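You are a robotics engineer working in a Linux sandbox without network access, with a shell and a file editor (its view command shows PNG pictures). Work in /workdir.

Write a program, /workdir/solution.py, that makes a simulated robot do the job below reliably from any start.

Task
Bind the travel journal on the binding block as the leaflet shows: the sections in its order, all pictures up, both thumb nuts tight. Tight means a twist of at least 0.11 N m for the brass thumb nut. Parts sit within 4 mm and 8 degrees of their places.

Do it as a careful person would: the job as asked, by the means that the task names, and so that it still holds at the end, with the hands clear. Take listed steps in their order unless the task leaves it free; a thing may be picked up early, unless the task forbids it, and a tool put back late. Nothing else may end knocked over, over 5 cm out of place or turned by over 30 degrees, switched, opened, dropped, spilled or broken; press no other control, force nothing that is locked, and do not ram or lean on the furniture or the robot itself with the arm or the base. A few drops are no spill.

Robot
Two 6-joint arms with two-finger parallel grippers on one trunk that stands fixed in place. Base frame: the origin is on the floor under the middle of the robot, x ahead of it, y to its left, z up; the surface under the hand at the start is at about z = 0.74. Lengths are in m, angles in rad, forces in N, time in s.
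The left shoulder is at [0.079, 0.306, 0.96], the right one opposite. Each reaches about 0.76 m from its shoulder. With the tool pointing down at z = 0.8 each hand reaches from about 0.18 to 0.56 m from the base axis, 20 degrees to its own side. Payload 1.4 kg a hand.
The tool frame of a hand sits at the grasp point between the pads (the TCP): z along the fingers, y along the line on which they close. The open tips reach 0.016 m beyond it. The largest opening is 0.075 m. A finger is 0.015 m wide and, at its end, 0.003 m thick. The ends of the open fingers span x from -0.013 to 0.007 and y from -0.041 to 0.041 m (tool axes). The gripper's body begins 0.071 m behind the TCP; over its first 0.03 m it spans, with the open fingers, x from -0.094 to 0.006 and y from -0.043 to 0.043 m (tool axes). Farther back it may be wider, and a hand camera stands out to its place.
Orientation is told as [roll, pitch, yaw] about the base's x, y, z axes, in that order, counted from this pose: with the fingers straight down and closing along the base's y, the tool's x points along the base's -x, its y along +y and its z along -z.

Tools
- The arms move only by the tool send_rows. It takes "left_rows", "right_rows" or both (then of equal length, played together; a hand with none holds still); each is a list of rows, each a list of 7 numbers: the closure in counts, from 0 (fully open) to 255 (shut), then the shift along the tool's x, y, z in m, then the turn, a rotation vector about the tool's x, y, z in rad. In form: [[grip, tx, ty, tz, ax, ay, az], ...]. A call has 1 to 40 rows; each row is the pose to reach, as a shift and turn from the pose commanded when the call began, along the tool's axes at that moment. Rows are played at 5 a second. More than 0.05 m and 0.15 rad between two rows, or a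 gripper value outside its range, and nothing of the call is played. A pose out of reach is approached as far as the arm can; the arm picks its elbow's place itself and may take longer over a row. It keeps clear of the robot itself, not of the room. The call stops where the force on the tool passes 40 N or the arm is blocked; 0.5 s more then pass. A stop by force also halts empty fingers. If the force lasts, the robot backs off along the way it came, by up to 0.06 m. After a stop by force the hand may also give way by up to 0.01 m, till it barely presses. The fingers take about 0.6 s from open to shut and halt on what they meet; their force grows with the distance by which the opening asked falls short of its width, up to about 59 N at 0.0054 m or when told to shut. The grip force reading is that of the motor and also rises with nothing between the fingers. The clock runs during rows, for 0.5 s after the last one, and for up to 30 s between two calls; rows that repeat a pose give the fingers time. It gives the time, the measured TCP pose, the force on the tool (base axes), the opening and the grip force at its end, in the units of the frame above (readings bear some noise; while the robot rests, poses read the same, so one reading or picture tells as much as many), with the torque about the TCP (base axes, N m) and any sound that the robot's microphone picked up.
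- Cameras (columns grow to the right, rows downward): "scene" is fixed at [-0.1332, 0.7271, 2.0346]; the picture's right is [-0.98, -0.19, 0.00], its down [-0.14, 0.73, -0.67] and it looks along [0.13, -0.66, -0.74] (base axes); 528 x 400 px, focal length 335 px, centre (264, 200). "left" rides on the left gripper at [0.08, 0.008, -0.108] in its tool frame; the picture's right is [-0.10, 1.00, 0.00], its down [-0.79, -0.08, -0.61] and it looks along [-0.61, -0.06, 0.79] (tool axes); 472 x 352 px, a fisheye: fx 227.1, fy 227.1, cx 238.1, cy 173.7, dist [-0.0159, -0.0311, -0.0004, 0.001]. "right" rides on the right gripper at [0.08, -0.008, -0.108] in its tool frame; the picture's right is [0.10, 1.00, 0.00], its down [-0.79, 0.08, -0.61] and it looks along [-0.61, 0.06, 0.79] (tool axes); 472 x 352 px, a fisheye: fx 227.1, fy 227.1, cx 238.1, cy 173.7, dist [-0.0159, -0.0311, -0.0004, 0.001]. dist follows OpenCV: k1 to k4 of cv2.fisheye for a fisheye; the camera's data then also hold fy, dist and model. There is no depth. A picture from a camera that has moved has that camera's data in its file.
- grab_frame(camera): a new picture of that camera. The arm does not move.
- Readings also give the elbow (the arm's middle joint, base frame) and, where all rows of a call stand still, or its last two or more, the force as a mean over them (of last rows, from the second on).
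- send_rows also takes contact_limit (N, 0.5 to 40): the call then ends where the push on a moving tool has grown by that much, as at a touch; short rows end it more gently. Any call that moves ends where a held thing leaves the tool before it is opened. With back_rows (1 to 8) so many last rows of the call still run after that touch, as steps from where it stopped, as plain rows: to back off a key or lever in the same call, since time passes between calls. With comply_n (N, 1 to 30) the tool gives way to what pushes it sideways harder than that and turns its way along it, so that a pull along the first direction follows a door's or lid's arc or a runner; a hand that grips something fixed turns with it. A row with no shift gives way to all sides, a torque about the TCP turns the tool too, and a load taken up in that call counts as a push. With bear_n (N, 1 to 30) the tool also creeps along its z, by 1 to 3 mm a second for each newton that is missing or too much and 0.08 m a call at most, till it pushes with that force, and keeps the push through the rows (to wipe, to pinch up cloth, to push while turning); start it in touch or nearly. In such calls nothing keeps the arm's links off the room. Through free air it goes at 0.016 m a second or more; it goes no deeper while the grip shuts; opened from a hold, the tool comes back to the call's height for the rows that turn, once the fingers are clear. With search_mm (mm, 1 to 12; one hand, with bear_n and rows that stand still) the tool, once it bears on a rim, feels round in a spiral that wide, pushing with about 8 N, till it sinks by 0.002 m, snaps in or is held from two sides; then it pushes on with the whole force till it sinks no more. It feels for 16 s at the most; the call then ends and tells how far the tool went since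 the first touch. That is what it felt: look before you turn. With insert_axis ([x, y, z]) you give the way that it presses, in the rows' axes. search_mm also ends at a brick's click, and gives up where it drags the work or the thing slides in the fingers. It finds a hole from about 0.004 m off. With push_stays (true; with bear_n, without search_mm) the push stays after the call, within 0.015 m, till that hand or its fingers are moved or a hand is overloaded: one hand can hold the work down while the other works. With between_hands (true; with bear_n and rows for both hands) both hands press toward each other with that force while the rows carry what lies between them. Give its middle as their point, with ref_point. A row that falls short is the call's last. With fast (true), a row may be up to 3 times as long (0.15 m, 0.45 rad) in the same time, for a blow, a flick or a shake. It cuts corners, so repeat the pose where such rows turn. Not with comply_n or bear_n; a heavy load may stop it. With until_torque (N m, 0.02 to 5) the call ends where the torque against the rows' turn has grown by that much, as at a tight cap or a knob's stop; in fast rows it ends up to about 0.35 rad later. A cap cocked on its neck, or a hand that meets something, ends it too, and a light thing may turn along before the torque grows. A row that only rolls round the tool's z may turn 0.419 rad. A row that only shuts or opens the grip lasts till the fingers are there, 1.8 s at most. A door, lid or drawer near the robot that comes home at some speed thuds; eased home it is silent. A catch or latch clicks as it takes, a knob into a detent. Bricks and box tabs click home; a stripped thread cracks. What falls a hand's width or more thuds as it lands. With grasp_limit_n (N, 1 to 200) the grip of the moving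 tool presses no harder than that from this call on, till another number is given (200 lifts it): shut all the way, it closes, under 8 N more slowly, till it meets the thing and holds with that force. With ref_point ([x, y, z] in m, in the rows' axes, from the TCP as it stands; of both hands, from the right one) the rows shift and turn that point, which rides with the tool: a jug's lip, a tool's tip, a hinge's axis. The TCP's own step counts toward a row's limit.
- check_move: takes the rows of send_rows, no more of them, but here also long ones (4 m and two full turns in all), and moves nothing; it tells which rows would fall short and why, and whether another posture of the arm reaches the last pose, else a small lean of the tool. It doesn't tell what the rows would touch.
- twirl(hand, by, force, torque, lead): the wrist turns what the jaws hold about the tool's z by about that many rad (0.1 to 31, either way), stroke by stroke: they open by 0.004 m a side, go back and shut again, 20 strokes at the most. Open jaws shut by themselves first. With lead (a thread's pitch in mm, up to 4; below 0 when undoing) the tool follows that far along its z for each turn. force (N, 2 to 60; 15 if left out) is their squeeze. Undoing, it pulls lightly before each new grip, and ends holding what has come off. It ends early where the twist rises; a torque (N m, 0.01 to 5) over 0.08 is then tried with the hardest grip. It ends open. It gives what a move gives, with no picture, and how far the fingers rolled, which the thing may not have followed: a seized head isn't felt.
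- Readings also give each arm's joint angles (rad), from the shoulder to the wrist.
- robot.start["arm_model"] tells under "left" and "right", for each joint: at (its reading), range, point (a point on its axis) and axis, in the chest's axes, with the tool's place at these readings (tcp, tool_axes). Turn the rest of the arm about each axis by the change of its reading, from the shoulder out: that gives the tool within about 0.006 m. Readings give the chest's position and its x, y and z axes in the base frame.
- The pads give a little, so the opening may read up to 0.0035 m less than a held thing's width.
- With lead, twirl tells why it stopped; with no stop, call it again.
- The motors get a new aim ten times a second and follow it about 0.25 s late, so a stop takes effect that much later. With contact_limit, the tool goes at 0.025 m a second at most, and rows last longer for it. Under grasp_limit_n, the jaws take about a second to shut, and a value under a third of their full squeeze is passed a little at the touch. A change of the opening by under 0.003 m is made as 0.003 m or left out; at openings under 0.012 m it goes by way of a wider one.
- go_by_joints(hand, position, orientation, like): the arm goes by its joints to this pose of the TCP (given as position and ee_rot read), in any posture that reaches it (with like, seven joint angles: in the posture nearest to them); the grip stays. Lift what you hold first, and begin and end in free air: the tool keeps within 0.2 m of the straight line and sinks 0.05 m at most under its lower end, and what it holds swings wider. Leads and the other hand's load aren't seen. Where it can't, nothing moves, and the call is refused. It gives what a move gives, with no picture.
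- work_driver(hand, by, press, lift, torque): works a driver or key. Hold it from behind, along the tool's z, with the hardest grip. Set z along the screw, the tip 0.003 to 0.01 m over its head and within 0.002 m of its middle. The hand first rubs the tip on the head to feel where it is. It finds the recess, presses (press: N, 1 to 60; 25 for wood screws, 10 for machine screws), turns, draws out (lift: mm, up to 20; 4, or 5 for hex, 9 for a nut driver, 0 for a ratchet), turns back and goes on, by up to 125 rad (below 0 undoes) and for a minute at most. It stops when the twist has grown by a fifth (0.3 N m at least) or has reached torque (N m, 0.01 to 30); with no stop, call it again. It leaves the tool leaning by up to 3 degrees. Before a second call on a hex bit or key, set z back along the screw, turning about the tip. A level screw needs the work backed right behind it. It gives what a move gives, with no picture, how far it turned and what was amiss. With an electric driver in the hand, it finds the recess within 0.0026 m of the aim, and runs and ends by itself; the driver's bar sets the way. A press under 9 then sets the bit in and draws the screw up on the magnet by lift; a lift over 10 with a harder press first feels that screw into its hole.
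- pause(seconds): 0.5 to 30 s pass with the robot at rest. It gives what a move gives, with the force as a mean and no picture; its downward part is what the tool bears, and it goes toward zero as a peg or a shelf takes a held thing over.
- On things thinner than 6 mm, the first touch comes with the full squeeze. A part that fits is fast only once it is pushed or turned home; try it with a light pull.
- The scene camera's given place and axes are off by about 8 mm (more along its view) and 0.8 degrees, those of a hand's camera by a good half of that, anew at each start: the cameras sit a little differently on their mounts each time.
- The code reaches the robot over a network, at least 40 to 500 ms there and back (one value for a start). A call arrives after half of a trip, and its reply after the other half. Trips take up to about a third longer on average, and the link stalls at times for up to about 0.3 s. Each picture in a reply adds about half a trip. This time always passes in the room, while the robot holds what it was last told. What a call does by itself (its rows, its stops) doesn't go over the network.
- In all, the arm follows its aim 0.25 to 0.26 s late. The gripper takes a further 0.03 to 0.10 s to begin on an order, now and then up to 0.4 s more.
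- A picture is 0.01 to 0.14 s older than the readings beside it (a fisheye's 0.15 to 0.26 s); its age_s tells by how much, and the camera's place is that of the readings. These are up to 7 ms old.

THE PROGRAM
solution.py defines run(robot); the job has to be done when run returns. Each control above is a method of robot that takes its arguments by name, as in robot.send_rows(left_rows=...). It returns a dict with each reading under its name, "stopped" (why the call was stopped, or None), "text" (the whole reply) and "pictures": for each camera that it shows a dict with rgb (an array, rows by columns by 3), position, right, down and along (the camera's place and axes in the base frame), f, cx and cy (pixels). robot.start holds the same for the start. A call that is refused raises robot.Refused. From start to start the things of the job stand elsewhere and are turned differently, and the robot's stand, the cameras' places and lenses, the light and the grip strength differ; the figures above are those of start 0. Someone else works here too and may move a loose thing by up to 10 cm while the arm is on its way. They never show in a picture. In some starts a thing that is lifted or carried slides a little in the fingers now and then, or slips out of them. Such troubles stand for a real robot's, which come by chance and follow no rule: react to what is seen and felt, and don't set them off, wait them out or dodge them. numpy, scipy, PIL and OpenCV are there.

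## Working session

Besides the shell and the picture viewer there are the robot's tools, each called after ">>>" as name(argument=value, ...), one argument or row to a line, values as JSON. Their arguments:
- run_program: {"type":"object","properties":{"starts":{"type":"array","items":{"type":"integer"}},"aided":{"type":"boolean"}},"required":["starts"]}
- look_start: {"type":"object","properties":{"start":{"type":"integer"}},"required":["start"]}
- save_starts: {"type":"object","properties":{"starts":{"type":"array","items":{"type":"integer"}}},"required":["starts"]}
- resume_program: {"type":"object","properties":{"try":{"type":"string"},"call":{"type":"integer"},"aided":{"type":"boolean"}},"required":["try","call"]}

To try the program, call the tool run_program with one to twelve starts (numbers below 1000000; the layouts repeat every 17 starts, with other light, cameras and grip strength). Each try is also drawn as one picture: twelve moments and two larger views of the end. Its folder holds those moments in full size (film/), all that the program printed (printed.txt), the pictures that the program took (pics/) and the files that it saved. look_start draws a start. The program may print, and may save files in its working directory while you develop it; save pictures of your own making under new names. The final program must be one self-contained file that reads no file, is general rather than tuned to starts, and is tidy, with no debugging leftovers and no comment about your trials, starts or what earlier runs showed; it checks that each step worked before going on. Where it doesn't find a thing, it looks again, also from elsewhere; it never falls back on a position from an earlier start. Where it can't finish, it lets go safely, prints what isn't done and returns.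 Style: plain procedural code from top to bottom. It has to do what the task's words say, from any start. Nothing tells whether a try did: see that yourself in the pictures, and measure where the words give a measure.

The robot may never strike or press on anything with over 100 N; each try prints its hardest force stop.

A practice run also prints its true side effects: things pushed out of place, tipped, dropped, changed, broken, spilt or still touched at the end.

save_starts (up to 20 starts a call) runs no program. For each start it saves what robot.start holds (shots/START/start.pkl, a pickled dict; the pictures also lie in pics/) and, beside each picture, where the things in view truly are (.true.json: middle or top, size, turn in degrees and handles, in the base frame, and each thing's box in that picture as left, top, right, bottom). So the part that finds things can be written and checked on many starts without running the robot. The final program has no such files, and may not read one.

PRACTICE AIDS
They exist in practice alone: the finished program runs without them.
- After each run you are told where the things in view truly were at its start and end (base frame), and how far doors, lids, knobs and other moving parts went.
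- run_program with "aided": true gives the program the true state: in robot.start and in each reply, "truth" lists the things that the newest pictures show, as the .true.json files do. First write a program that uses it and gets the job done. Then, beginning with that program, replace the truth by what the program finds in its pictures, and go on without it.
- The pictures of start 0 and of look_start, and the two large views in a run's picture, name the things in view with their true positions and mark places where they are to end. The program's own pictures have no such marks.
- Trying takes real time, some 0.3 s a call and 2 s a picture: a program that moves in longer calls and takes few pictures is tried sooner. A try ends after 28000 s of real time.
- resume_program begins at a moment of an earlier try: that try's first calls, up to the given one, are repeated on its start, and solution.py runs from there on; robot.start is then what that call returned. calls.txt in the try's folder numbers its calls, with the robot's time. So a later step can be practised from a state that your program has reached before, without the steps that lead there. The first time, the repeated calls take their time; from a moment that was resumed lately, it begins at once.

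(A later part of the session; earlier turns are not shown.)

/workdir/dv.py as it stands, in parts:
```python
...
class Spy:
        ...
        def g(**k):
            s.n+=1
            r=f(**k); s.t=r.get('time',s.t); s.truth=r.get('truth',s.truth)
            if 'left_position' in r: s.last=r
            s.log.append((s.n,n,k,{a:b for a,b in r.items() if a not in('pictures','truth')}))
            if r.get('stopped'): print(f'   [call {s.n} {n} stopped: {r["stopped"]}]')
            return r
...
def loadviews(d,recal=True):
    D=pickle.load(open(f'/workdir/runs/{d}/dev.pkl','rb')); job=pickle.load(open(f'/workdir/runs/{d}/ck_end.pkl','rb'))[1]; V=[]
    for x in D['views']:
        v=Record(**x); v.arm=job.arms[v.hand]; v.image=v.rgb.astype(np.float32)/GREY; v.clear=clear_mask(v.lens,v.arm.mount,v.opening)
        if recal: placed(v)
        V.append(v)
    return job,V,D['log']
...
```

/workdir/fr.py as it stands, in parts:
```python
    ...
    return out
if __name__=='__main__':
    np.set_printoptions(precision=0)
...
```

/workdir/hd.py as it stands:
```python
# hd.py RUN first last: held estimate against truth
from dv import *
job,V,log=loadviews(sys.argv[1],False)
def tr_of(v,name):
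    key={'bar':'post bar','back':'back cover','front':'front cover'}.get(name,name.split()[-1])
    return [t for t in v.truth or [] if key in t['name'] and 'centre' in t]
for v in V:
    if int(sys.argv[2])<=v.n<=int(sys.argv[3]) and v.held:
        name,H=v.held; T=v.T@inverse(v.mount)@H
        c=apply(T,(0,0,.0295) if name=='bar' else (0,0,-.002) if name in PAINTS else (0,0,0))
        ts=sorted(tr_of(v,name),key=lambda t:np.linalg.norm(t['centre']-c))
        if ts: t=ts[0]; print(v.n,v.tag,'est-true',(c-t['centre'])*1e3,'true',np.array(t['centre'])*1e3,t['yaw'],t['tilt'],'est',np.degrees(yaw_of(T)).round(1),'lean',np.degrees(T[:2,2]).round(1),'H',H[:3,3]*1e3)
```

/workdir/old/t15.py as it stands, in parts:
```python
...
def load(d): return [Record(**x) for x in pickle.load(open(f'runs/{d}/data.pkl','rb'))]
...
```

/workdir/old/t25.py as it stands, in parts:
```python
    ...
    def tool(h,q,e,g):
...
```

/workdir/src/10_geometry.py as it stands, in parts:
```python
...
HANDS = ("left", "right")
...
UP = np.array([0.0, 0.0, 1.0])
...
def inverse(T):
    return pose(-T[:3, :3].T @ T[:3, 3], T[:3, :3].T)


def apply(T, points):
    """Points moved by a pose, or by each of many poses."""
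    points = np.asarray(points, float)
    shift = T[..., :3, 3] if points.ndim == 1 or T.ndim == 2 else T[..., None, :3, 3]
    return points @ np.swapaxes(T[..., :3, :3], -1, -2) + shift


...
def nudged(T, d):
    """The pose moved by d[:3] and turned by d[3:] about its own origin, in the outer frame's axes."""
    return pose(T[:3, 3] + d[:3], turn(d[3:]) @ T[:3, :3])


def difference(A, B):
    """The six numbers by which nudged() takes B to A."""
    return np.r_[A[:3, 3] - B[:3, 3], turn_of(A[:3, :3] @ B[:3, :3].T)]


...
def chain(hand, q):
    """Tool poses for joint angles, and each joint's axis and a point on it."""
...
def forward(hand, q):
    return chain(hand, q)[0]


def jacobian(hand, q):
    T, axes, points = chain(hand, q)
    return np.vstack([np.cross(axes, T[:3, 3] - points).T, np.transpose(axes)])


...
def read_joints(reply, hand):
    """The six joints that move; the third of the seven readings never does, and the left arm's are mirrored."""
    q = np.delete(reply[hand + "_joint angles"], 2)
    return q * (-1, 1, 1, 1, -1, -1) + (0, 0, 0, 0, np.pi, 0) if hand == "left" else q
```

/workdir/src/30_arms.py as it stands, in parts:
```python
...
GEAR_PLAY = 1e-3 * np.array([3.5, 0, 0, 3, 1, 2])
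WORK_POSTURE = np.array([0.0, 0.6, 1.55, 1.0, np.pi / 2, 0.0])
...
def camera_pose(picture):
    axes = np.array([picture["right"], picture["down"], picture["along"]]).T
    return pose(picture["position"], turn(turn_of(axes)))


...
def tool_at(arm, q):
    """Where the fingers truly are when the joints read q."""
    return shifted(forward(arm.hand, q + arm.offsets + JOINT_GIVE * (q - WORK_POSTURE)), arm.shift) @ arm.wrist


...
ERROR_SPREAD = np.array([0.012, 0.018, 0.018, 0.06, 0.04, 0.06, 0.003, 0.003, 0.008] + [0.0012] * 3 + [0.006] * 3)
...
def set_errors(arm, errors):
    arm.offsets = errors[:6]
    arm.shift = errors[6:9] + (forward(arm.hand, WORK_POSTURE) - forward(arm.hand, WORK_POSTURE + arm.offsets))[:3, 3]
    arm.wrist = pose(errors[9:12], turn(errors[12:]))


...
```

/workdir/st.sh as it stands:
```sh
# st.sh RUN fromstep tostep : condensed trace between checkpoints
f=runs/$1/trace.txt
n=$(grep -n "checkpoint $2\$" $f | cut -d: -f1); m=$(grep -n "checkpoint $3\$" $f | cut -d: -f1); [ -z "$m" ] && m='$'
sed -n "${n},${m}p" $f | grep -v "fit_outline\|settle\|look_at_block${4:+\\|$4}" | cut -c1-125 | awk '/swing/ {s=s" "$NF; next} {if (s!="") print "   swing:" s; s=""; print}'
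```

```bash
cd /workdir && ./st.sh 026_start2 1 2 | head -120; python hd.py 026_start2 75 145 | cut -c1-170
```

```text
 147    353 ## checkpoint 1
 147    353 lay_plate back
 147    353  plan_move  -> L c0.9 p[-18.   0.   0.] t33 r0 y-0
 147    353  pick back L c0.9 p[-18.   0.   0.] t33 r0 y-0
 149    358   see back -> <363.6 4.5 756.5 y-76.7 l0.0>
 153    367   shut -> 55.0
 155    369   see_held  -> 0.003055
 155    369   pick -> True
 157    374  see_held  -> 0.0005408
 157    374  see block 0.15 -> <509.1 14.7 771.0 y-96.8 l0.0>
 163    385  see_held  -> 0.0004772
 164    389  enter  -> -0.001621
 167    396  plate_is_down L back <0.0 0.0 3.5 y0.0 l0.0>
 168    396   plate_is_down -> True
 168    396 ## checkpoint 2
83 look_at_block: est-true [ 2.07 -0.42 -0.97] true [510.  89. 812.] 83.0 1 est -96.8 lean [ 0.6 -0.2] H [-13.09  -0.75  47.85]
93 look_at_block: est-true [ 0.88  0.38 -0.53] true [513.  89. 814.] 83.0 1 est -96.7 lean [ 0.2 -0.3] H [-13.14  -0.39  47.84]
99 look_at_block: est-true [ 2.29  0.08 -1.02] true [513.  89. 815.] 83.0 1 est -96.9 lean [-0.  -0.4] H [-13.21  -0.66  47.82]
103 look_at_block: est-true [ 0.13  0.09 -0.71] true [514.  89. 814.] 84.0 1 est -96.6 lean [ 0.1 -0.4] H [-13.27  -0.63  47.8 ]
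113 look_at_block: est-true [ 1.06  0.09 -0.47] true [513.  88. 816.] 84.0 0 est -96.6 lean [ 0.  -0.1] H [-13.27  -0.68  47.8 ]
117 look_at_block: est-true [ 3.12 -0.99 -1.03] true [512.  88. 815.] 83.0 1 est -96.8 lean [0.5 0. ] H [-13.2   -0.6   47.82]
127 look_at_block: est-true [ 0.66  0.16 -1.01] true [513.  87. 812.] 83.0 0 est -96.8 lean [ 0.3 -0.2] H [-13.34  -0.24  47.78]
131 look_at_block: est-true [ 1.09  0.91 -1.61] true [510.  88. 809.] 83.0 1 est -96.9 lean [ 1.  -0.5] H [-13.29  -0.53  47.8 ]
135 look_at_block: est-true [ 2.69  0.39 -0.27] true [511.  88. 813.] 83.0 1 est -96.8 lean [ 0.4 -0.4] H [-13.54  -0.4   47.73]
```

```bash
cd /workdir && f=runs/026_start2/trace.txt; n=$(grep -n "checkpoint 1$" $f | cut -d: -f1); sed -n "1,${n}p" $f | sed -n '/set_bar/,$p' | grep -v "fit_outline" | cut -c1-140 | head -130; cat harness.py
```

```text
  38    111 set_bar 
  38    111  inspect_small bar
  41    121   fit_small  -> fit s0.93 v1.00 m0.93 <346.1 -328.7 739.2 y24.3 l0.4>
  43    128   fit_small  -> fit s0.93 v1.00 m0.93 <344.9 -327.3 738.3 y23.9 l0.4>
  43    128   fit_small  -> fit s0.94 v1.00 m0.94 <345.9 -328.6 739.8 y24.4 l0.6>
  43    128   fit_small  -> fit s0.93 v1.00 m0.93 <344.7 -327.3 738.8 y23.9 l0.3>
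  43    128   inspect_small -> True
  43    128  stand_bar_on_block (,)
  43    128   plan_move  -> R c2.9 p[ 0.  0. 40.] t24 r0 y-0 via<508.7 40.0 775.0 y38.3 l0.0>
  43    128   plan_move  -> R c4.6 p[ 0.  0. 40.] t8 r0 y-0 via<468.0 -408.0 745.0 y-40.0 l0.0>
  43    128   pick bar R c2.9 p[ 0.  0. 40.] t24 r0 y-0 via<508.7 40.0 775.0 y38.3 l0.0>
  45    134    fit_small  -> fit s0.87 v1.00 m0.87 <346.8 -327.3 738.5 y26.2 l0.2>
  45    134    see bar -> <346.8 -327.3 738.5 y26.2 l0.2>
  49    142    settle  -> 1.215
  50    145    shut -> 40.7
  52    147    see_held  -> 0.003526
  52    147    pick -> True
  54    156   see_held  -> 0.0003728
  54    156   see block 0.15 -> <507.0 15.7 770.3 y-96.6 l0.0>
  54    156   look_at_block  -> (,<507.0 15.7 770.3 y-96.6 l0.0>)
  54    156   put_down 
  56    161    see_held  -> 0.0001858
  59    169  plan_move  -> L c0.9 p[ 0.  0. 40.] t-16 r0 y180
  59    169  pick bar L c0.9 p[ 0.  0. 40.] t-16 r0 y180
  63    183   fit_small  -> fit s0.89 v1.00 m0.89 <508.3 37.7 768.3 y34.0 l0.2>
  63    183   see bar -> <508.7 37.8 770.0 y34.0 l0.2>
  67    192   settle  -> 1.722
  68    194   shut -> 40.9
  70    196   see_held  -> 0.00228
  70    196   pick -> True
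  73    208  see_held  -> 0.0006031
  73    208  see block 0.15 -> <506.9 15.6 769.2 y-96.7 l0.0>
  73    208  look_at_block  -> (,<506.9 15.6 769.2 y-96.7 l0.0>)
  80    220  settle  -> 4.034
  81    223  enter  -> 0.004732
  83    226  see_held  -> 0.0004241
  83    226  see block 0.15 -> <507.5 15.0 769.2 y-96.7 l0.0>
  83    226  look_at_block  -> (,<507.5 15.0 769.2 y-96.7 l0.0>)
  90    238  settle  -> 2.766
  91    241  enter  -> 0.004659
  93    244  see_held  -> 0.0003379
  93    244  see block 0.15 -> <506.5 15.4 769.6 y-96.7 l0.0>
  93    244  look_at_block  -> (,<506.5 15.4 769.6 y-96.7 l0.0>)
  96    250  settle  -> 0.5248
  97    253  enter  -> 0.004698
  99    256  see_held  -> 0.0001186
  99    256  see block 0.15 -> <508.1 14.7 769.6 y-96.6 l0.0>
  99    256  look_at_block  -> (,<508.1 14.7 769.6 y-96.6 l0.0>)
 100    259  settle  -> 0.8752
 101    262  enter  -> 0.004863
 103    265  see_held  -> 0.0001733
 103    265  see block 0.15 -> <505.7 15.3 769.4 y-96.7 l0.0>
 103    265  look_at_block  -> (,<505.7 15.3 769.4 y-96.7 l0.0>)
 110    277  settle  -> 2.418
 111    280  enter  -> 0.004301
 113    283  see_held  -> 0.0001489
 113    283  see block 0.15 -> <506.3 15.4 769.8 y-96.8 l0.0>
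 113    283  look_at_block  -> (,<506.3 15.4 769.8 y-96.8 l0.0>)
 114    286  settle  -> 0.5014
 115    289  enter  -> 0.00444
 117    292  see_held  -> 0.0004877
 117    292  see block 0.15 -> <508.7 14.4 769.7 y-96.6 l0.0>
 117    292  look_at_block  -> (,<508.7 14.4 769.7 y-96.6 l0.0>)
 124    304  settle  -> 6.8
 125    307  enter  -> 0.004714
 127    310  see_held  -> 0.0003266
 127    310  see block 0.15 -> <506.2 15.5 769.8 y-96.6 l0.0>
 127    310  look_at_block  -> (,<506.2 15.5 769.8 y-96.6 l0.0>)
 128    313  settle  -> 0.9318
 129    316  enter  -> 0.004555
 131    318  see_held  -> 0.0003034
 131    318  see block 0.15 -> <506.4 16.4 769.3 y-96.7 l0.0>
 131    318  look_at_block  -> (,<506.4 16.4 769.3 y-96.7 l0.0>)
 132    322  settle  -> 0.7495
 133    325  enter  -> 0.004354
 135    328  see_held  -> 0.0001292
 135    328  see block 0.15 -> <508.8 15.5 770.1 y-96.7 l0.0>
 135    328  look_at_block  -> (,<508.8 15.5 770.1 y-96.7 l0.0>)
 142    340  settle  -> 1.485
 143    343  enter  -> 0.0005835
 145    347  bar_is_seated 
 147    353   see block -> <507.1 15.3 769.6 y-96.7 l0.0>
 147    353   fit_small  -> fit s0.88 v1.00 m0.79 <515.2 89.0 766.7 y-97.4 l0.9>
 147    353   bar_is_seated -> True
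 147    353 ## checkpoint 1

# ================================================================ development harness (not part of the final program)
import pickle, sys, time, traceback, os
np.set_printoptions(linewidth=220, suppress=True, precision=2)
RESUME = None
STOP_AFTER = None
TR = Record(file=None, depth=0, robot=None)


class Spy:
    def __init__(s, robot, n=0):
        s.r = robot; s.start = robot.start; s.Refused = robot.Refused; s.n = n; s.t = robot.start.get('time', 0)
        s.truth = robot.start.get('truth'); s.log = []; s.views = []; s.tag = ''; s.last = robot.start

    def __getattr__(s, n):
        f = getattr(s.r, n)

        def g(**k):
            s.n += 1
            try:
                r = f(**k)
            except s.Refused as e:
                say(f'[REFUSED {n}: {e}]'); raise
            s.t = r.get('time', s.t); s.truth = r.get('truth', s.truth)
            if 'left_position' in r: s.last = r
            s.log.append((s.n, n, k, {a: b for a, b in r.items() if a not in ('pictures', 'truth')}))
            if r.get('stopped'): say(f'[STOPPED {n}: {r["stopped"]}]')
            for line in r.get('text', '').splitlines():
                if 'sound' in line.lower() or 'heard' in line.lower(): say('[SOUND ' + line + ']')
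            return r
        return g


def say(text):
    TR.file.write(f'{TR.robot.n:4d} {TR.robot.t:6.0f} ' + ' ' * TR.depth + text + '\n'); TR.file.flush()


def brief(x):
    if x is None or isinstance(x, (bool, np.bool_, str, int)): return str(x)
    if isinstance(x, (float, np.floating)): return f'{x:.4g}'
    if isinstance(x, np.ndarray) and x.shape == (4, 4):
        return '<%.1f %.1f %.1f y%.1f l%.1f>' % (*(x[:3, 3] * 1e3), np.degrees(yaw_of(x)), np.degrees(np.arccos(np.clip(abs(x[2, 2]), 0, 1))))
    if isinstance(x, np.ndarray): return str(np.round(x * 1e3, 1)) if x.size < 7 else '.'
    if isinstance(x, Record):
        d = vars(x)
        if 'robot' in d: return ''
        if 'hand' in d and 'image' not in d: return x.hand[0].upper()
        if 'grasp' in d and 'goal' in d:
            g = x.grasp; R = g.T[:3, :3]
            return f"{x.arm.hand[0].upper()} c{x.cost:.1f} p{brief(g.point)} t{np.degrees(g.tilt):.0f} r{np.degrees(np.arcsin(R[2,1])):.0f} y{np.degrees(np.arctan2(-R[0,1],R[1,1])):.0f}" + (' via' + brief(x.goal.T) if x.goal.floor else '')
        if 'support' in d: return f"fit s{x.support:.2f} v{x.seen:.2f} m{d.get('merit', 0):.2f} {brief(x.T)}"
        if 'low' in d and 'tilt' in d: return f"{x.arm.hand[0].upper()} t{np.degrees(x.tilt):.0f} {x.low:.2f}..{x.high:.2f}"
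        if 'first' in d: return f"{x.arm.hand[0].upper()} {brief(x.first)} {brief(x.last)}"
        if 'short' in d: return f"c{brief(x.contact)} d{brief(x.direction)} l{x.length:.3f} short{x.short:.3f}"
        return ''
    if isinstance(x, (tuple, list)): return '(' + ','.join(brief(y) for y in x) + ')' if len(x) < 5 else '.'
    return ''


def traced(name, nest, args=True, when=None):
    f = globals()[name]

    def g(*a, **k):
        caller = sys._getframe(1).f_code.co_name
        if when and caller not in when: return f(*a, **k)
        head = name + ' ' + (' '.join(filter(None, (brief(x) for x in a))) if args else '')
        if nest: say(head); TR.depth += 1
        t0 = time.process_time()
        try:
            r = f(*a, **k)
        except RuntimeError as e:
            if not getattr(e, 'said', 0): say(f'!! {name}: {e}'); e.said = 1
            raise
        finally:
            TR.depth -= nest
        dt = time.process_time() - t0
        if not nest: say(head + ' -> ' + brief(r) + (f' ({dt:.0f}s cpu)' if dt > 3 else ''))
        elif r is not None: say(' ' + name + ' -> ' + brief(r))
        return r
    globals()[name] = g


for _n in 'survey set_bar stand_bar_on_block lay_plate put_washer put_nut square_stack tighten pick put_down slide inspect_small inspect_plate find_block free_hands bar_is_seated plate_is_down clear_away'.split():
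    if _n in globals(): traced(_n, 1, _n != 'put_down')
for _n in 'see see_held enter plan_slide plan_hook plan_strokes grip_nut likely_places'.split():
    if _n in globals(): traced(_n, 0, _n in ('see', 'plan_slide', 'likely_places'))
traced('plan_move', 0, False); traced('settle', 0, False); traced('swing', 0, False); traced("look_at_block", 0, False)
traced('fit_outline', 0, False, ("look_at_block", "plate_is_down", 'grip_nut', 'see', 'inspect_plate'))
traced('fit_small', 0, False, ('see', 'bar_is_seated', 'thread_ring', 'tighten', 'inspect_small'))
_set_grip = set_grip


def set_grip(job, arm, gap, *a, **k):
    _set_grip(job, arm, gap, *a, **k)
    if gap == 0: say(f'shut -> {arm.opening * 1e3:.1f}')


_look = look


def look(job, arm):
    v = _look(job, arm); r = job.robot
    r.views.append(dict(n=r.n, tag=sys._getframe(1).f_code.co_name + ':' + r.tag, hand=arm.hand, q=v.q, T=v.T.copy(),
                        rgb=np.round(v.image * GREY).astype(np.uint8), opening=arm.opening, mount=arm.mount, lens=arm.lens, truth=r.truth,
                        held=None if arm.held is None else (arm.held.name, arm.held.T.copy()), things={k: t.T.copy() for k, t in job.things.items()}))
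    return v


def checkpoint(job, name):
    r = job.robot; job.robot = None
    pickle.dump((r.n, job), open(f'ck_{name}.pkl', 'wb')); job.robot = r
    say(f'## checkpoint {name}')


_persist = persist
STEP = Record(k=0)


def persist(job, step, *arguments):
    TR.job = job
    job.robot.tag = arguments[0] if arguments else ''
    if RESUME and STEP.k <= RESUME[1]:
        if STEP.k == RESUME[1]:
            n, old = pickle.load(open(f'/workdir/runs/{RESUME[0]}/ck_{RESUME[1]}.pkl', 'rb'))
            old.robot = job.robot; old.robot.n = n; vars(job).update(vars(old))
        elif STEP.k == 0:
            job.order = pickle.load(open(f'/workdir/runs/{RESUME[0]}/ck_0.pkl', 'rb'))[1].order
        STEP.k += 1
        return
    if STOP_AFTER is not None and STEP.k > STOP_AFTER: return
    _persist(job, step, *arguments)
    checkpoint(job, STEP.k); STEP.k += 1


_run = run


def run(robot):
    TR.file = open('trace.txt', 'w'); TR.robot = Spy(robot); STEP.k = 0; TR.depth = 0
    try:
        _run(TR.robot)
    except Exception:
        say(traceback.format_exc()); print(traceback.format_exc()[-600:])
    finally:
        pickle.dump(dict(views=TR.robot.views, log=TR.robot.log), open('dev.pkl', 'wb')); checkpoint(TR.job, 'end')
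        text = open('trace.txt').read()
        print(f'calls {TR.robot.n} t {TR.robot.t:.0f} pictures {len(TR.robot.views)} mishaps {text.count("!!")}')
```

```bash
cd /workdir && cat dv.py | head -60; ls runs/026_start2/pics | sed -n 1,12p; ls runs/026_start2/pics | wc -l; python - <<'E'
from dv import *
job,V,log=loadviews('026_start2',False)
L={n:(name,k,r) for n,name,k,r in log}
print(L[83][0], L[83][2].keys()); print(L[83][2]['text'][:600]); print(L[82][2]['text'][:1500])
E
```

```text
import glob,pickle,sys
for f in sorted(glob.glob('/workdir/src/*.py')): exec(compile(open(f).read(),f,'exec'))
np.set_printoptions(linewidth=220,suppress=True,precision=2)
def nominal(h):
    R=Rotation.from_rotvec([-0.4967,-0.5476,1.6012] if h=='left' else [-0.5334,-0.4838,1.4155]).as_matrix()
    return pose((0.08,0.008*SIDE[h],-0.108),R)
def oldviews(d):
    log=pickle.load(open(f'/workdir/runs/{d}/log.pkl','rb')); last=log[0][2]; V=[]; prev={h:None for h in HANDS}; cmd={}
    for n,k,r in log:
        if r and 'left_position' in r: last=r
        if n=='cmd': cmd[k['h']]=pose(k['p'],k['R'])
        if n=='grab_frame':
            h=k['camera']; pic=r['pictures'][h]; Tt=read_pose(last,h)
            V.append(Record(hand=h,rgb=pic['rgb'],image=pic['rgb'].astype(np.float32)/110,lens=make_lens(pic),opening=last[h+'_opening'],tool=Tt,q=joints_for(h,Tt),qc=joints_for(h,cmd[h]),reply=last))
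    M={}
    for h in HANDS:
        w=[v for v in V if v.hand==h and v.tool[2,3]>1.1 and v.opening>0.07]
        if w: M[h],s=find_mount(w[0],nominal(h),w[0].opening); print(d,h,difference(M[h],nominal(h))*1e3,round(s,2))
        else: M[h]=nominal(h)
    for v in V: v.mount=M[v.hand]; v.T=v.tool@v.mount; v.clear=clear_mask(v.lens,v.mount,v.opening)
    return V
def draw(view,items,sc=3,box=None,mask=True):
    rgb=view.rgb.copy()
    if mask: rgb[...,2]=np.where(view.clear>0,rgb[...,2],np.maximum(rgb[...,2],110))
    im=cv2.resize(rgb[...,::-1],None,fx=sc,fy=sc,interpolation=cv2.INTER_CUBIC)
    for uv,col in items:
        for u in np.reshape(uv,(-1,2)): cv2.circle(im,tuple(np.round(((u+0.5)*sc-0.5)*16).astype(int).tolist()),16,col,-1,cv2.LINE_AA,shift=4)
    if box is not None: x,y,w,h=[int(b*sc) for b in box]; im=im[max(y,0):y+h,max(x,0):x+w]
    return np.ascontiguousarray(im[::-1,::-1])
def fitpts(view,f):
    if not f.count: return []
    return [(f.found.pixels[f.good],(0,255,0)),(f.found.pixels[~f.good],(0,0,255))]
def sheet(ims,out,cols):
    H=max(i.shape[0] for i in ims); W=max(i.shape[1] for i in ims)
    ims=[cv2.copyMakeBorder(i,0,H-i.shape[0]+2,0,W-i.shape[1]+2,0) for i in ims]
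    while len(ims)%cols: ims.append(np.zeros_like(ims[0]))
    cv2.imwrite(out,np.vstack([np.hstack(ims[i:i+cols]) for i in range(0,len(ims),cols)]))
COLS=[(200,0,0),(0,140,0),(0,0,220),(160,0,160),(0,140,200),(120,120,0),(0,0,0),(120,120,120)]
def plot(series,w=300,h=260,title='',line=True):
    im=np.full((h,w,3),255,np.uint8); X=np.concatenate([s[0] for s in series]); Y=np.concatenate([s[1] for s in series])
    x0,x1,y0,y1=X.min(),X.max()+1e-9,Y.min(),Y.max()+1e-9
    f=lambda x,y:(int(30+(x-x0)/(x1-x0)*(w-36)),int(h-16-(y-y0)/(y1-y0)*(h-30)))
    def ticks(a,b):
        s=10**np.floor(np.log10((b-a)/2.5)); s*=[1,2,5][int(np.searchsorted([2,5],(b-a)/2.5/s))]; return np.arange(np.ceil(a/s),b/s)*s
    for t in ticks(x0,x1): cv2.line(im,f(t,y0),f(t,y1),(220,220,220)); cv2.putText(im,f'{t:g}',(f(t,y0)[0]-8,h-3),0,0.35,(0,0,0))
    for t in ticks(y0,y1): cv2.line(im,f(x0,t),f(x1,t),(220,220,220)); cv2.putText(im,f'{t:g}',(1,f(x0,t)[1]+3),0,0.35,(0,0,0))
    for k,(x,y) in enumerate(series):
        P=[f(a,b) for a,b in zip(x,y)]
        if line: cv2.polylines(im,[np.array(P)],False,COLS[k%8],1,cv2.LINE_AA)
        for p in P: cv2.circle(im,p,1+(not line),COLS[k%8],-1)
    cv2.putText(im,title,(34,11),0,0.4,(0,0,0)); return im
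def rect(view,P,z,u0,u1,v0,v1,res=0.00025,grid=10):
    U,W=np.meshgrid(np.arange(u0,u1,res)+res/2,np.arange(v1,v0,-res)-res/2); uv=project(view,apply(P,np.stack([U,W,U*0+z],-1)))
    im=cv2.remap(view.rgb,uv.astype(np.float32),None,cv2.INTER_CUBIC)[...,::-1].copy(); ov=im.copy()
    for x in range(int(np.ceil(u0*1000/grid))*grid,int(u1*1000)+1,grid):
        c=int(round((x/1000-u0)/res)); cv2.line(ov,(c,0),(c,9999),(255,255,255) if x else (0,255,255))
        if x%(2*grid)==0: cv2.putText(im,str(x),(c+2,10),0,0.4,(255,255,255));cv2.putText(ov,str(x),(c+2,10),0,0.4,(255,255,255))
    for y in range(int(np.ceil(v0*1000/grid))*grid,int(v1*1000)+1,grid):
        c=int(round((v1-y/1000)/res)); cv2.line(ov,(0,c),(9999,c),(255,255,255) if y else (0,255,255))
        if y%(2*grid)==0: cv2.putText(im,str(y),(2,c-2),0,0.4,(255,255,255));cv2.putText(ov,str(y),(2,c-2),0,0.4,(255,255,255))
000_left.json
000_left.png
000_right.json
000_right.png
000_scene.json
000_scene.png
005_left.json
005_left.png
007_right.json
007_right.png
010_left.json
010_left.png
676
grab_frame dict_keys(['stopped', 'text', 'taken'])
taken
time: 225.8
left_position: [0.5135, 0.0903, 0.8288]
left_ee_rot: [0.092, 0.267, 1.451]
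left_contact_force: [2.2, -0.9, -1.0]
left_mean force: [1.69, -0.2, -1.08]
left_ft_torque: [0.01, 0.02, 0.03]
left_opening: 0.0409
left_gripper_force: 21.2
left_joint angles: [0.257, 1.061, 0.0, 0.904, 1.236, 1.293, 1.688]
left_elbow: [0.3021, 0.2361, 1.089]
right_position: [0.2322, -0.4542, 0.9292]
right_ee_rot: [0.005, 0.003, -0.565]
right_contact_force: [1.5, -0.2, -0.1]
right_mean force: [0.21, -0.3, 0.21]
right_ft_torque: [0.01, 0.0, 0.0]
right_opening: 0.0598
right_gripper_force: 0.1
right_joint angles: [-0.707, 0.037, 0.0, 1.993, 1.117, 1.567, -0.141]
right_elbow: [0.082, -0.3191, 1.2241]
left joints allow a turn about the tool's z of: [0.698, -0.349]
chest position: [0.0, -0.0, 0.96]
chest axes: [[1.0, 0.0, 0.0], [0.0, 1.0, 0.0], [0.0, 0.0, 1.0]]
```

```bash
cd /workdir && ls runs/026_start2/pics | sed -n 100,125p | tr '\n' ' '; cat > cj.py <<'E'
from dv import *
import json,os
run=sys.argv[1]
job,V,log=loadviews(run,False)
L={n:(name,k,r) for n,name,k,r in log}
files=sorted(glob.glob(f'runs/{run}/pics/*.json'))
print(len(files), files[40:44])
print(json.load(open(files[41])))
E
python cj.py 026_start2; sed -n 60,120p dv.py; sed -n 75,90p runs/026_start2/calls.txt | cut -c1-150
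```

```text
1047_left.png 1049_left.json 1049_left.png 1051_left.json 1051_left.png 1053_left.json 1053_left.png 1055_left.json 1055_left.png 1057_left.json 1057_left.png 105_left.json 105_left.png 1060_right.json 1060_right.png 1063_right.json 1063_right.png 1065_right.json 1065_right.png 1067_right.json 1067_right.png 1069_right.json 1069_right.png 1071_right.json 1071_right.png 1073_right.json 338 ['runs/026_start2/pics/1026_right.json', 'runs/026_start2/pics/1028_right.json', 'runs/026_start2/pics/1031_left.json', 'runs/026_start2/pics/1033_left.json']
{'position': [0.3414, -0.1057, 0.9143], 'right': [-0.6895, 0.7241, 0.0159], 'down': [0.5729, 0.5318, 0.6237], 'along': [0.4431, 0.4393, -0.7815], 'f': 227.1, 'cx': 238.1, 'cy': 173.7, 'fy': 227.1, 'dist': [-0.0159, -0.0311, -0.0004, 0.001], 'model': 'fisheye', 'age_s': 0.176}
        if y%(2*grid)==0: cv2.putText(im,str(y),(2,c-2),0,0.4,(255,255,255));cv2.putText(ov,str(y),(2,c-2),0,0.4,(255,255,255))
    return cv2.addWeighted(im,0.7,ov,0.3,0)
NAMES={'black':'back','brown':'front','binding':'block'}
def truth_poses(T):
    out={}
    for t in T:
        if 'yaw' not in t: continue
        n=t['name'].split()[0]; n=NAMES.get(n,n)
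        if 'section' in t['name'] or 'cover' in t['name']: out[n]=flat_pose(*t['centre'][:2],t['centre'][2]+0.002,np.radians(t['yaw']))
        elif n=='block': out[n]=flat_pose(*t['centre'][:2],0.77,np.radians(t['yaw']))
    return out
def quiet(f,*a):
    import io,contextlib
    with contextlib.redirect_stdout(io.StringIO()): return f(*a)

# ---- dev harness
import os,time,traceback
class Spy:
    def __init__(s,robot,n=0): s.r=robot; s.start=robot.start; s.Refused=robot.Refused; s.n=n; s.last=robot.start; s.t=robot.start.get('time',0); s.truth=robot.start.get('truth'); s.log=[]; s.views=[]; s.tag=''
    def __getattr__(s,n):
        f=getattr(s.r,n)
        def g(**k):
            s.n+=1
            r=f(**k); s.t=r.get('time',s.t); s.truth=r.get('truth',s.truth)
            if 'left_position' in r: s.last=r
            s.log.append((s.n,n,k,{a:b for a,b in r.items() if a not in('pictures','truth')}))
            if r.get('stopped'): print(f'   [call {s.n} {n} stopped: {r["stopped"]}]')
            return r
        return g
_look=look
def look(job,arm):
    v=_look(job,arm); r=job.robot
    r.views.append(dict(n=r.n,tag=sys._getframe(1).f_code.co_name+':'+r.tag,hand=arm.hand,q=v.q,T=v.T.copy(),rgb=np.round(v.image*GREY).astype(np.uint8),opening=arm.opening,mount=arm.mount,lens=arm.lens,truth=r.truth,held=None if arm.held is None else (arm.held.name,arm.held.T.copy()),things={k:t.T.copy() for k,t in job.things.items()}))
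    return v
def checkpoint(job,name):
    r=job.robot; job.robot=None
    pickle.dump((r.n,job),open(f'ck_{name}.pkl','wb')); job.robot=r; print(f'## checkpoint {name} call {r.n} t={r.t}')
def restore(robot,path):
    n,job=pickle.load(open(path,'rb')); job.robot=Spy(robot,n); return job
def finish(job):
    r=job.robot; pickle.dump(dict(views=r.views,log=r.log),open('dev.pkl','wb')); checkpoint(job,'end')
def loadviews(d,recal=True):
    D=pickle.load(open(f'/workdir/runs/{d}/dev.pkl','rb')); job=pickle.load(open(f'/workdir/runs/{d}/ck_end.pkl','rb'))[1]; V=[]
    for x in D['views']:
        v=Record(**x); v.arm=job.arms[v.hand]; v.image=v.rgb.astype(np.float32)/GREY; v.clear=clear_mask(v.lens,v.arm.mount,v.opening)
        if recal: placed(v)
        V.append(v)
    return job,V,D['log']
def mm(T): return np.round(np.r_[T[:3,3]*1000,np.degrees(yaw_of(T))],1)
def show(V,out='v/a.png',cols=3,sc=1.2):
    ims=[]
    for v in V:
        im=cv2.resize(np.ascontiguousarray(v.rgb[::-1,::-1,::-1]),None,fx=sc,fy=sc,interpolation=cv2.INTER_CUBIC)
        cv2.putText(im,f'{v.n} {v.hand[0]} {v.tag}',(3,14),0,0.45,(0,255,255),1); ims.append(im)
    sheet(ims,out,cols)
def all_truth(job):
    out=[]
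    for T in [job.robot.start.get('truth')]+[v['truth'] for v in job.robot.views]:
        for t in T or []:
            if 'centre' in t and not any(o['name']==t['name'] and np.linalg.norm(np.subtract(o['centre'],t['centre']))<0.004 for o in out): out.append(t)
    return out
75 212.9 s send_rows
76 214.4 s send_rows
77 215.8 s send_rows
78 217.3 s send_rows
79 218.8 s send_rows
80 220.3 s send_rows
81 223.1 s send_rows
82 225.8 s send_rows
83 226.2 s grab_frame
84 229.1 s send_rows
85 230.5 s send_rows
86 232.1 s send_rows
87 233.5 s send_rows
88 234.9 s send_rows
89 236.4 s send_rows
90 237.8 s send_rows
```

```bash
cd /workdir && ls runs/026_start2/pics | grep -E '^0(7|8)[0-9]_' | tr '\n' ' '; cat > cj.py <<'E'
# cj.py RUN a b: camera pose given with the picture against the joint readings before it
from dv import *
import json,os,re
run=sys.argv[1]
job,V,log=loadviews(run,False)
L={n:(name,k,r) for n,name,k,r in log}
files=sorted([f for f in glob.glob(f'runs/{run}/pics/*.json') if 'true' not in f and not os.path.basename(f).startswith('000')],key=lambda f:int(os.path.basename(f).split('_')[0]))
print(len(files),len(V))
for v in V:
    if not int(sys.argv[2])<=v.n<=int(sys.argv[3]): continue
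    f=f'runs/{run}/pics/{v.n:03d}_{v.hand}.json'
    if not os.path.exists(f): print(v.n,'no file'); continue
    C=camera_pose(json.load(open(f)))
    m=max(n for n in L if n<v.n and 'left_position' in L[n][2]); r=L[m][2]
    q=read_joints(r,v.hand)
    s=json.load(open(f'runs/{run}/pics/000_{v.hand}.json'))
    if 'M' not in dir(): M={}
    if v.hand not in M: M[v.hand]=inverse(forward(v.hand,q))@C
    print(v.n,v.tag,difference(C@inverse(M[v.hand]),forward(v.hand,q))*1e3,'play',(v.q-q)*1e3, 'F',r[v.hand+'_contact_force'])
E
python cj.py 026_start2 73 145
```

```text
071_right.json 071_right.png 073_right.json 073_right.png 082_left.json 082_left.png 335 335
73 no file
83 no file
93 no file
99 no file
103 no file
113 no file
117 look_at_block: [ 0.  0.  0.  0. -0. -0.] play [-1.5  0.   0.  -3.  -1.  -2. ] F [0.0, 0.5, -2.3]
127 no file
131 no file
135 no file
```

```bash
cd /workdir && python - <<'E'
import re
s=open('cj.py').read()
s=s.replace("for v in V:","for v,f in zip(V,files):").replace("    f=f'runs/{run}/pics/{v.n:03d}_{v.hand}.json'\n","").replace("    s=json.load(open(f'runs/{run}/pics/000_{v.hand}.json'))\n","")
open('cj.py','w').write(s)
E
python cj.py 026_start2 73 145
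```

```text
335 335
73 look_at_block: [ 0.  0.  0. -0. -0. -0.] play [-3.5  0.   0.   3.  -1.   2. ] F [-3.4, 0.0, -0.7]
83 look_at_block: [ 0.39 -0.21  0.79 -0.55 -2.43 -1.21] play [-1.5   0.    0.   -0.52 -1.    2.  ] F [2.2, -0.9, -1.0]
93 look_at_block: [-0.36  0.11  0.47 -1.01  0.38  0.23] play [-0.5  0.   0.   3.   1.   1. ] F [3.4, -0.8, -1.2]
99 look_at_block: [ 0.39  0.47  0.59 -0.29 -1.71  0.79] play [-3.5  0.   0.  -3.  -1.  -2. ] F [1.1, -1.0, -1.5]
103 look_at_block: [ 0.32  0.16  0.75 -2.23 -1.2   0.07] play [-0.5  0.   0.   3.  -0.   0. ] F [3.7, -0.6, -0.7]
113 look_at_block: [-0.35 -0.46  0.24 -0.97  0.94 -1.48] play [-0.5  0.   0.   3.  -1.   0. ] F [3.6, -0.4, -1.0]
117 look_at_block: [ 0.43  0.49  0.83 -0.1  -0.62  0.94] play [-1.5  0.   0.  -3.  -1.  -2. ] F [0.0, 0.5, -2.3]
127 look_at_block: [ 0.3   0.11  0.33 -2.07 -1.16 -0.25] play [-3.5  0.   0.   3.   1.  -2. ] F [2.7, -0.7, -1.8]
131 look_at_block: [ 0.43 -0.04  0.9  -1.46 -2.81 -0.19] play [ 3.5  0.   0.   3.  -1.   2. ] F [1.8, 0.3, -0.9]
135 look_at_block: [ 0.31  0.73  0.44 -0.81 -0.77  0.63] play [ 3.5  0.   0.  -3.  -1.   2. ] F [-0.8, 0.0, -2.6]
```

```bash
cd /workdir && sed -n 75,155p src/10_geometry.py; ls runs | tail -20
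```

```text
    return T


def nudged(T, d):
    """The pose moved by d[:3] and turned by d[3:] about its own origin, in the outer frame's axes."""
    return pose(T[:3, 3] + d[:3], turn(d[3:]) @ T[:3, :3])


def difference(A, B):
    """The six numbers by which nudged() takes B to A."""
    return np.r_[A[:3, 3] - B[:3, 3], turn_of(A[:3, :3] @ B[:3, :3].T)]


def between(A, B, share):
    return nudged(A, share * difference(B, A))


def distance(A, B):
    """Level distance between two poses."""
    return np.linalg.norm(A[:2, 3] - B[:2, 3])


def about(axis, angles):
    """Rotation matrices about one of the three axes."""
    R = np.tile(np.eye(3), np.shape(angles) + (1, 1))
    i, j = (axis + 1) % 3, (axis + 2) % 3
    R[..., i, i] = R[..., j, j] = np.cos(angles)
    R[..., j, i], R[..., i, j] = np.sin(angles), -np.sin(angles)
    return R


def chain(hand, q):
    """Tool poses for joint angles, and each joint's axis and a point on it."""
    R = about(2, q[..., 0])
    base = np.array([SHOULDER_X, SIDE[hand] * SHOULDER_Y, SHOULDER_Z])
    across = R[..., 1]
    shoulder = base + R[..., 0] * SHOULDER_OUT
    R = R @ about(1, q[..., 1])
    elbow = shoulder + R[..., 2] * UPPER_ARM
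    R = R @ about(1, q[..., 2] - np.pi / 2)
    wrist = elbow + R @ (FOREARM, 0, FOREARM_RISE)
    R = R @ about(1, q[..., 3] - np.pi / 2)
    centre = wrist - R[..., 2] * WRIST_DROP
    swing = -R[..., 0]
    R = R @ about(0, np.pi / 2 - q[..., 4]) @ about(2, -q[..., 5]) @ TOOL_DOWN
    T = np.tile(np.eye(4), q.shape[:-1] + (1, 1))
    T[..., :3, :3], T[..., :3, 3] = R, centre + R @ WRIST_TO_TCP
    return T, [UP, across, across, across, swing, R[..., 2]], [base, shoulder, elbow, wrist, centre, centre]


def forward(hand, q):
    return chain(hand, q)[0]


def jacobian(hand, q):
    T, axes, points = chain(hand, q)
    return np.vstack([np.cross(axes, T[:3, 3] - points).T, np.transpose(axes)])


def joints_for(hand, T):
    """Elbow-up joint angles for tool poses; an elbow angle below zero means too far."""
    centre = apply(T, -WRIST_TO_TCP) - (SHOULDER_X, SIDE[hand] * SHOULDER_Y, SHOULDER_Z)
    q1 = np.arctan2(centre[..., 1], centre[..., 0])
    c, s, R = np.cos(q1)[..., None], np.sin(q1)[..., None], T[..., :3, :3] @ TOOL_DOWN
    ahead, aside = c * R[..., 0, :] + s * R[..., 1, :], c * R[..., 1, :] - s * R[..., 0, :]
    pitch = np.arctan2(ahead[..., 2], R[..., 2, 2])
    out = np.hypot(centre[..., 0], centre[..., 1]) - SHOULDER_OUT + WRIST_DROP * np.sin(pitch)
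    up = centre[..., 2] + WRIST_DROP * np.cos(pitch)
    fore = np.hypot(FOREARM, FOREARM_RISE)
    cosine = (out ** 2 + up ** 2 - UPPER_ARM ** 2 - fore ** 2) / (2 * UPPER_ARM * fore)
    bend = np.arccos(np.clip(cosine, -1, 1))
    q2 = np.arctan2(out, up) - np.arctan2(fore * np.sin(bend), UPPER_ARM + fore * np.cos(bend))
    q3 = bend + np.arctan2(FOREARM_RISE, FOREARM) - 10 * np.maximum(cosine - 1, 0)
    return np.stack([q1, q2, q3, wrap(pitch - q2 - q3 + np.pi), np.arccos(np.clip(-aside[..., 2], -1, 1)),
                     -np.arctan2(aside[..., 0], aside[..., 1])], -1)


def read_joints(reply, hand):
    """The six joints that move; the third of the seven readings never does, and the left arm's are mirrored."""
    q = np.delete(reply[hand + "_joint angles"], 2)
    return q * (-1, 1, 1, 1, -1, -1) + (0, 0, 0, 0, np.pi, 0) if hand == "left" else q
020_start5
020_start6
021_start5
021_start6
022_start14
022_start16
022_start5
022_start6
023_start14
023_start6
024_start14
024_start6
025_start14
025_start16
025_start2
025_start6
026_start14
026_start16
026_start2
026_start6
```

```bash
cd /workdir && cat > pl.py <<'E'
# pl.py: regress the sightings' residuals on the joints' play state, by gravity lever
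from dv import *
COM=np.array([-0.03,0,-0.11])
def gather(run):
    job,V,log=loadviews(run,False)
    L={n:r for n,name,k,r in log if 'left_position' in r}
    out=[]
    for s in job.sightings:
        v=[v for v in V if v.hand==s.arm.hand and np.array_equal(v.q,s.q)]
        if not v: continue
        v=v[0]; m=max(n for n in L if n<v.n); q=read_joints(L[m],v.hand)
        out.append(Record(hand=v.hand,raw=q,play=v.q-q,seen=s.seen,weight=s.weight,place=id(s.place),T=s.place.T,held=v.held and v.held[0],n=v.n,tw=L[m][v.hand+'_ft_torque']))
    return job.errors,out
D={r:gather(r) for r in ['022_start5','022_start6','022_start14','026_start14','026_start2','026_start6']}
pickle.dump(D,open('pl.pkl','wb'))
for r,(e,o) in D.items(): print(r,len(o))
E
python pl.py
cat > pl2.py <<'E'
from dv import *
D=pickle.load(open('pl.pkl','rb'))
COM=np.array([-0.03,0,-0.11])
def lever(hand,q,off):
    T,axes,points=chain(hand,q+off); c=apply(T,COM)
    return np.array([np.cross(c-p,-UP)@a for a,p in zip(axes,points)])
def solve(features,names,playfn=lambda s,lv:s.play*0,show=True):
    nf=len(names); N=np.zeros((nf,nf)); b=np.zeros(nf); chi=0; cnt=0; theta=np.zeros(nf); res=[]
    state={r:[e.copy(),{s.place:s.T.copy() for s in o}] for r,(e,o) in D.items()}
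    for it in range(3):
        N=np.eye(nf)/0.01**2; b=-theta/0.01**2; chi=0; cnt=0; keep=[]; res=[]
        for r,(e0,o) in D.items():
            e,P=state[r]; col={p:30+3*k for k,p in enumerate(P)}; n=30+3*len(P)
            arms={}
            for k,h in enumerate(HANDS): arms[h]=Record(hand=h); set_errors(arms[h],e[15*k:15*k+15])
            prior=np.r_[np.tile(ERROR_SPREAD**-2.0,2),np.ones(n-30),np.zeros(nf)]
            A=np.diag(prior); g=-prior*np.r_[e,np.zeros(n-30+nf)]
            for s in o:
                arm=arms[s.hand]; lv=lever(s.hand,s.raw,arm.offsets); F=features(s,lv)
                q=s.raw+playfn(s,lv)+F@theta
                _,axes,points=chain(s.hand,q+arm.offsets); tool=tool_at(arm,q); thing,R=tool@s.seen,tool[:3,:3]
                J=np.vstack([np.cross(axes,thing[:3,3]-arm.shift-points).T,np.transpose(axes)])
                S=np.zeros((6,18+nf)); S[:,:6]=J; S[:3,:6]-=jacobian(s.hand,WORK_POSTURE)[:3]
                S[:3,6:9],S[:3,9:12]=np.eye(3),R; S[:,12:15]=np.vstack([np.cross(R.T,thing[:3,3]-tool[:3,3]).T,R]); S[[0,1,5],[15,16,17]]=-1
                S[:,18:]=J@F
                err=difference(P[s.place],thing); c=err@s.weight@err; w=s.weight/(1+c/25); chi+=25*np.log1p(c/25); cnt+=1
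                res.append((r,s,lv,J,err,c))
                at=np.r_[15*HANDS.index(s.hand)+np.arange(15),col[s.place]+np.arange(3),n+np.arange(nf)]
                A[np.ix_(at,at)]+=S.T@w@S; g[at]+=S.T@w@err
            X=np.linalg.solve(A[:n,:n],np.c_[A[:n,n:],g[:n]])
            N+=A[n:,n:]-A[n:,:n]@X[:,:nf]; b+=g[n:]-A[n:,:n]@X[:,nf]; keep.append((r,X,col))
        d=np.linalg.solve(N,b) if nf else np.zeros(0); theta=theta+d
        for r,X,col in keep:
            step=X[:,nf]-X[:,:nf]@d; state[r][0]=state[r][0]+step[:30]
            for p,c in col.items(): state[r][1][p]=nudged(state[r][1][p],np.array([step[c],step[c+1],0,0,0,step[c+2]]))
    print('chi/n %.3f n %d'%(chi/cnt,cnt))
    if nf and show:
        sd=np.sqrt(np.diag(np.linalg.inv(N)))
        print('  '.join(f'{a}:{t*1e3:.1f}±{x*1e3:.1f}' for a,t,x in zip(names,theta,sd)))
    return res
if __name__=='__main__':
    none=lambda s,lv:np.zeros((6,0))
    solve(none,[]); res=solve(none,[],lambda s,lv:s.play)
    LV=np.array([x[2] for x in res])*1e3
    for j in (3,4,5): print(j+1,np.percentile(LV[:,j],[2,10,25,50,75,90,98]))
    edges={3:[-1,-.08,-.05,-.03,-.015,0,.015,.03,.05,1],4:[-1,-.04,-.02,-.008,.008,.02,.04,1],5:[-1,-.002,.002,1]}
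    names=['j1']+[f'j{j+1}h[{a:g}]' for j in edges for a in edges[j][:-1]]+[f'j{j+1}c[{a:g}]' for j in edges for a in edges[j][:-1]]
    half=(len(names)-1)//2
    def feat(s,lv):
        F=np.zeros((6,len(names))); F[0,0]=s.play[0]/GEAR_PLAY[0]; k=1
        for j in edges:
            i=np.searchsorted(edges[j],lv[j])-1; F[j,k+i]=s.play[j]/GEAR_PLAY[j]; F[j,half+k+i]=1; k+=len(edges[j])-1
        return F
    solve(feat,names)
E
python pl2.py
```

```text
022_start5 103
022_start6 82
022_start14 75
026_start14 92
026_start2 85
026_start6 88
chi/n 4.593 n 525
chi/n 3.731 n 525
4 [-29.39 -25.45 -14.34  -6.27  10.71  34.88  49.09]
5 [-28.15 -13.43  -6.29   1.09  11.59  14.75  31.48]
6 [-2.67 -1.05 -0.23  0.    0.24  0.89  3.03]
chi/n 2.952 n 525
j1:2.8±0.1  j4h[-1]:0.0±10.0  j4h[-0.08]:0.0±10.0  j4h[-0.05]:0.7±1.1  j4h[-0.03]:1.6±0.3  j4h[-0.015]:1.2±0.2  j4h[0]:0.3±0.3  j4h[0.015]:0.1±0.4  j4h[0.03]:-0.7±0.5  j4h[0.05]:0.3±6.2  j5h[-1]:0.0±10.0  j5h[-0.04]:0.3±1.0  j5h[-0.02]:1.4±0.4  j5h[-0.008]:1.6±0.2  j5h[0.008]:1.2±0.3  j5h[0.02]:-0.2±0.7  j5h[0.04]:0.0±10.0  j6h[-1]:-0.7±1.0  j6h[-0.002]:1.5±0.2  j6h[0.002]:-1.3±1.1  j4c[-1]:0.0±10.0  j4c[-0.08]:0.0±10.0  j4c[-0.05]:-0.5±3.9  j4c[-0.03]:0.1±3.8  j4c[-0.015]:-0.8±3.8  j4c[0]:-0.2±3.8  j4c[0.015]:1.0±3.8  j4c[0.03]:1.1±3.8  j4c[0.05]:1.5±6.4  j5c[-1]:0.0±10.0  j5c[-0.04]:6.3±4.4  j5c[-0.02]:2.3±4.2  j5c[-0.008]:0.8±4.2  j5c[0.008]:-1.9±4.2  j5c[0.02]:-1.7±4.3  j5c[0.04]:0.0±10.0  j6c[-1]:1.4±5.5  j6c[-0.002]:2.3±5.5  j6c[0.002]:2.4±5.5
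```

```bash
cd /workdir && sed -i "s/tw=L\[m\]\[v.hand+'_ft_torque'\]/tw=np.r_[L[m].get(v.hand+'_mean force',L[m][v.hand+'_contact_force']),L[m][v.hand+'_ft_torque']]/" pl.py && python pl.py >/dev/null && cat > pl3.py <<'E'
from pl2 import *
for r,(e,o) in D.items():
    for s in o: s.tau=jacobian(s.hand,s.raw).T@s.tw
O=[s for r,(e,o) in D.items() for s in o]
for j in range(6):
    t=np.array([s.tau[j] for s in O]); p=np.array([s.play[j] for s in O])
    print(j+1,np.percentile(t,[2,10,25,50,75,90,98]), np.corrcoef(t,p)[0,1] if p.std() else '')
def feat(s,lv):
    F=np.zeros((6,6+4))
    for j in range(6): F[j,j]=s.tau[j]
    for k,j in enumerate((0,3,4,5)): F[j,6+k]=s.play[j]/GEAR_PLAY[j]
    return F
solve(feat,'t1 t2 t3 t4 t5 t6 h1 h4 h5 h6'.split())
# gravity terms: first moments of the hand
def feat(s,lv):
    F=np.zeros((6,4+3+2+3))
    for k,j in enumerate((0,3,4,5)): F[j,k]=s.play[j]/GEAR_PLAY[j]
    T,axes,points=chain(s.hand,s.raw)
    for k,j in enumerate((3,4,5)):
        F[j,4+k]=np.cross(apply(T,(0,0,-0.11))-points[j],-UP)@axes[j]/0.03
        F[j,9+k]=np.cross(T[:3,0],-UP)@axes[j]
    F[1,7]=s.raw[1]-.6; F[2,8]=s.raw[2]-1.5
    return F
solve(feat,'h1 h4 h5 h6 g4 g5 g6 q2 q3 x4 x5 x6'.split())
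E
python pl3.py
```

```text
1 [-0.27 -0.17 -0.07  0.    0.09  0.19  0.47] 0.4355339761327104
2 [-0.45 -0.28 -0.14  0.16  0.33  0.55  0.85] -0.10403197770214997
3 [-0.89 -0.69 -0.43  0.15  0.81  1.04  1.18] 0.09360580673272995
4 [-0.78 -0.6  -0.3   0.09  0.56  0.83  1.01] 0.006501067379766165
5 [-0.13 -0.09 -0.05 -0.01  0.05  0.09  0.14] 0.2985180873294903
6 [-0.19 -0.06 -0.03 -0.    0.03  0.07  0.11] 0.19686450829833757
chi/n 3.003 n 525
t1:-1.0±0.7  t2:2.4±0.4  t3:-3.2±0.4  t4:3.5±0.5  t5:17.3±2.6  t6:4.1±3.6  h1:2.9±0.1  h4:0.6±0.1  h5:1.1±0.1  h6:0.9±0.2
chi/n 2.960 n 525
h1:2.7±0.1  h4:0.4±0.1  h5:1.7±0.1  h6:1.1±0.2  g4:0.8±0.3  g5:-6.7±0.7  g6:0.4±5.8  q2:3.5±0.9  q3:3.6±0.5  x4:-1.9±1.1  x5:9.1±1.7  x6:0.2±8.3
```

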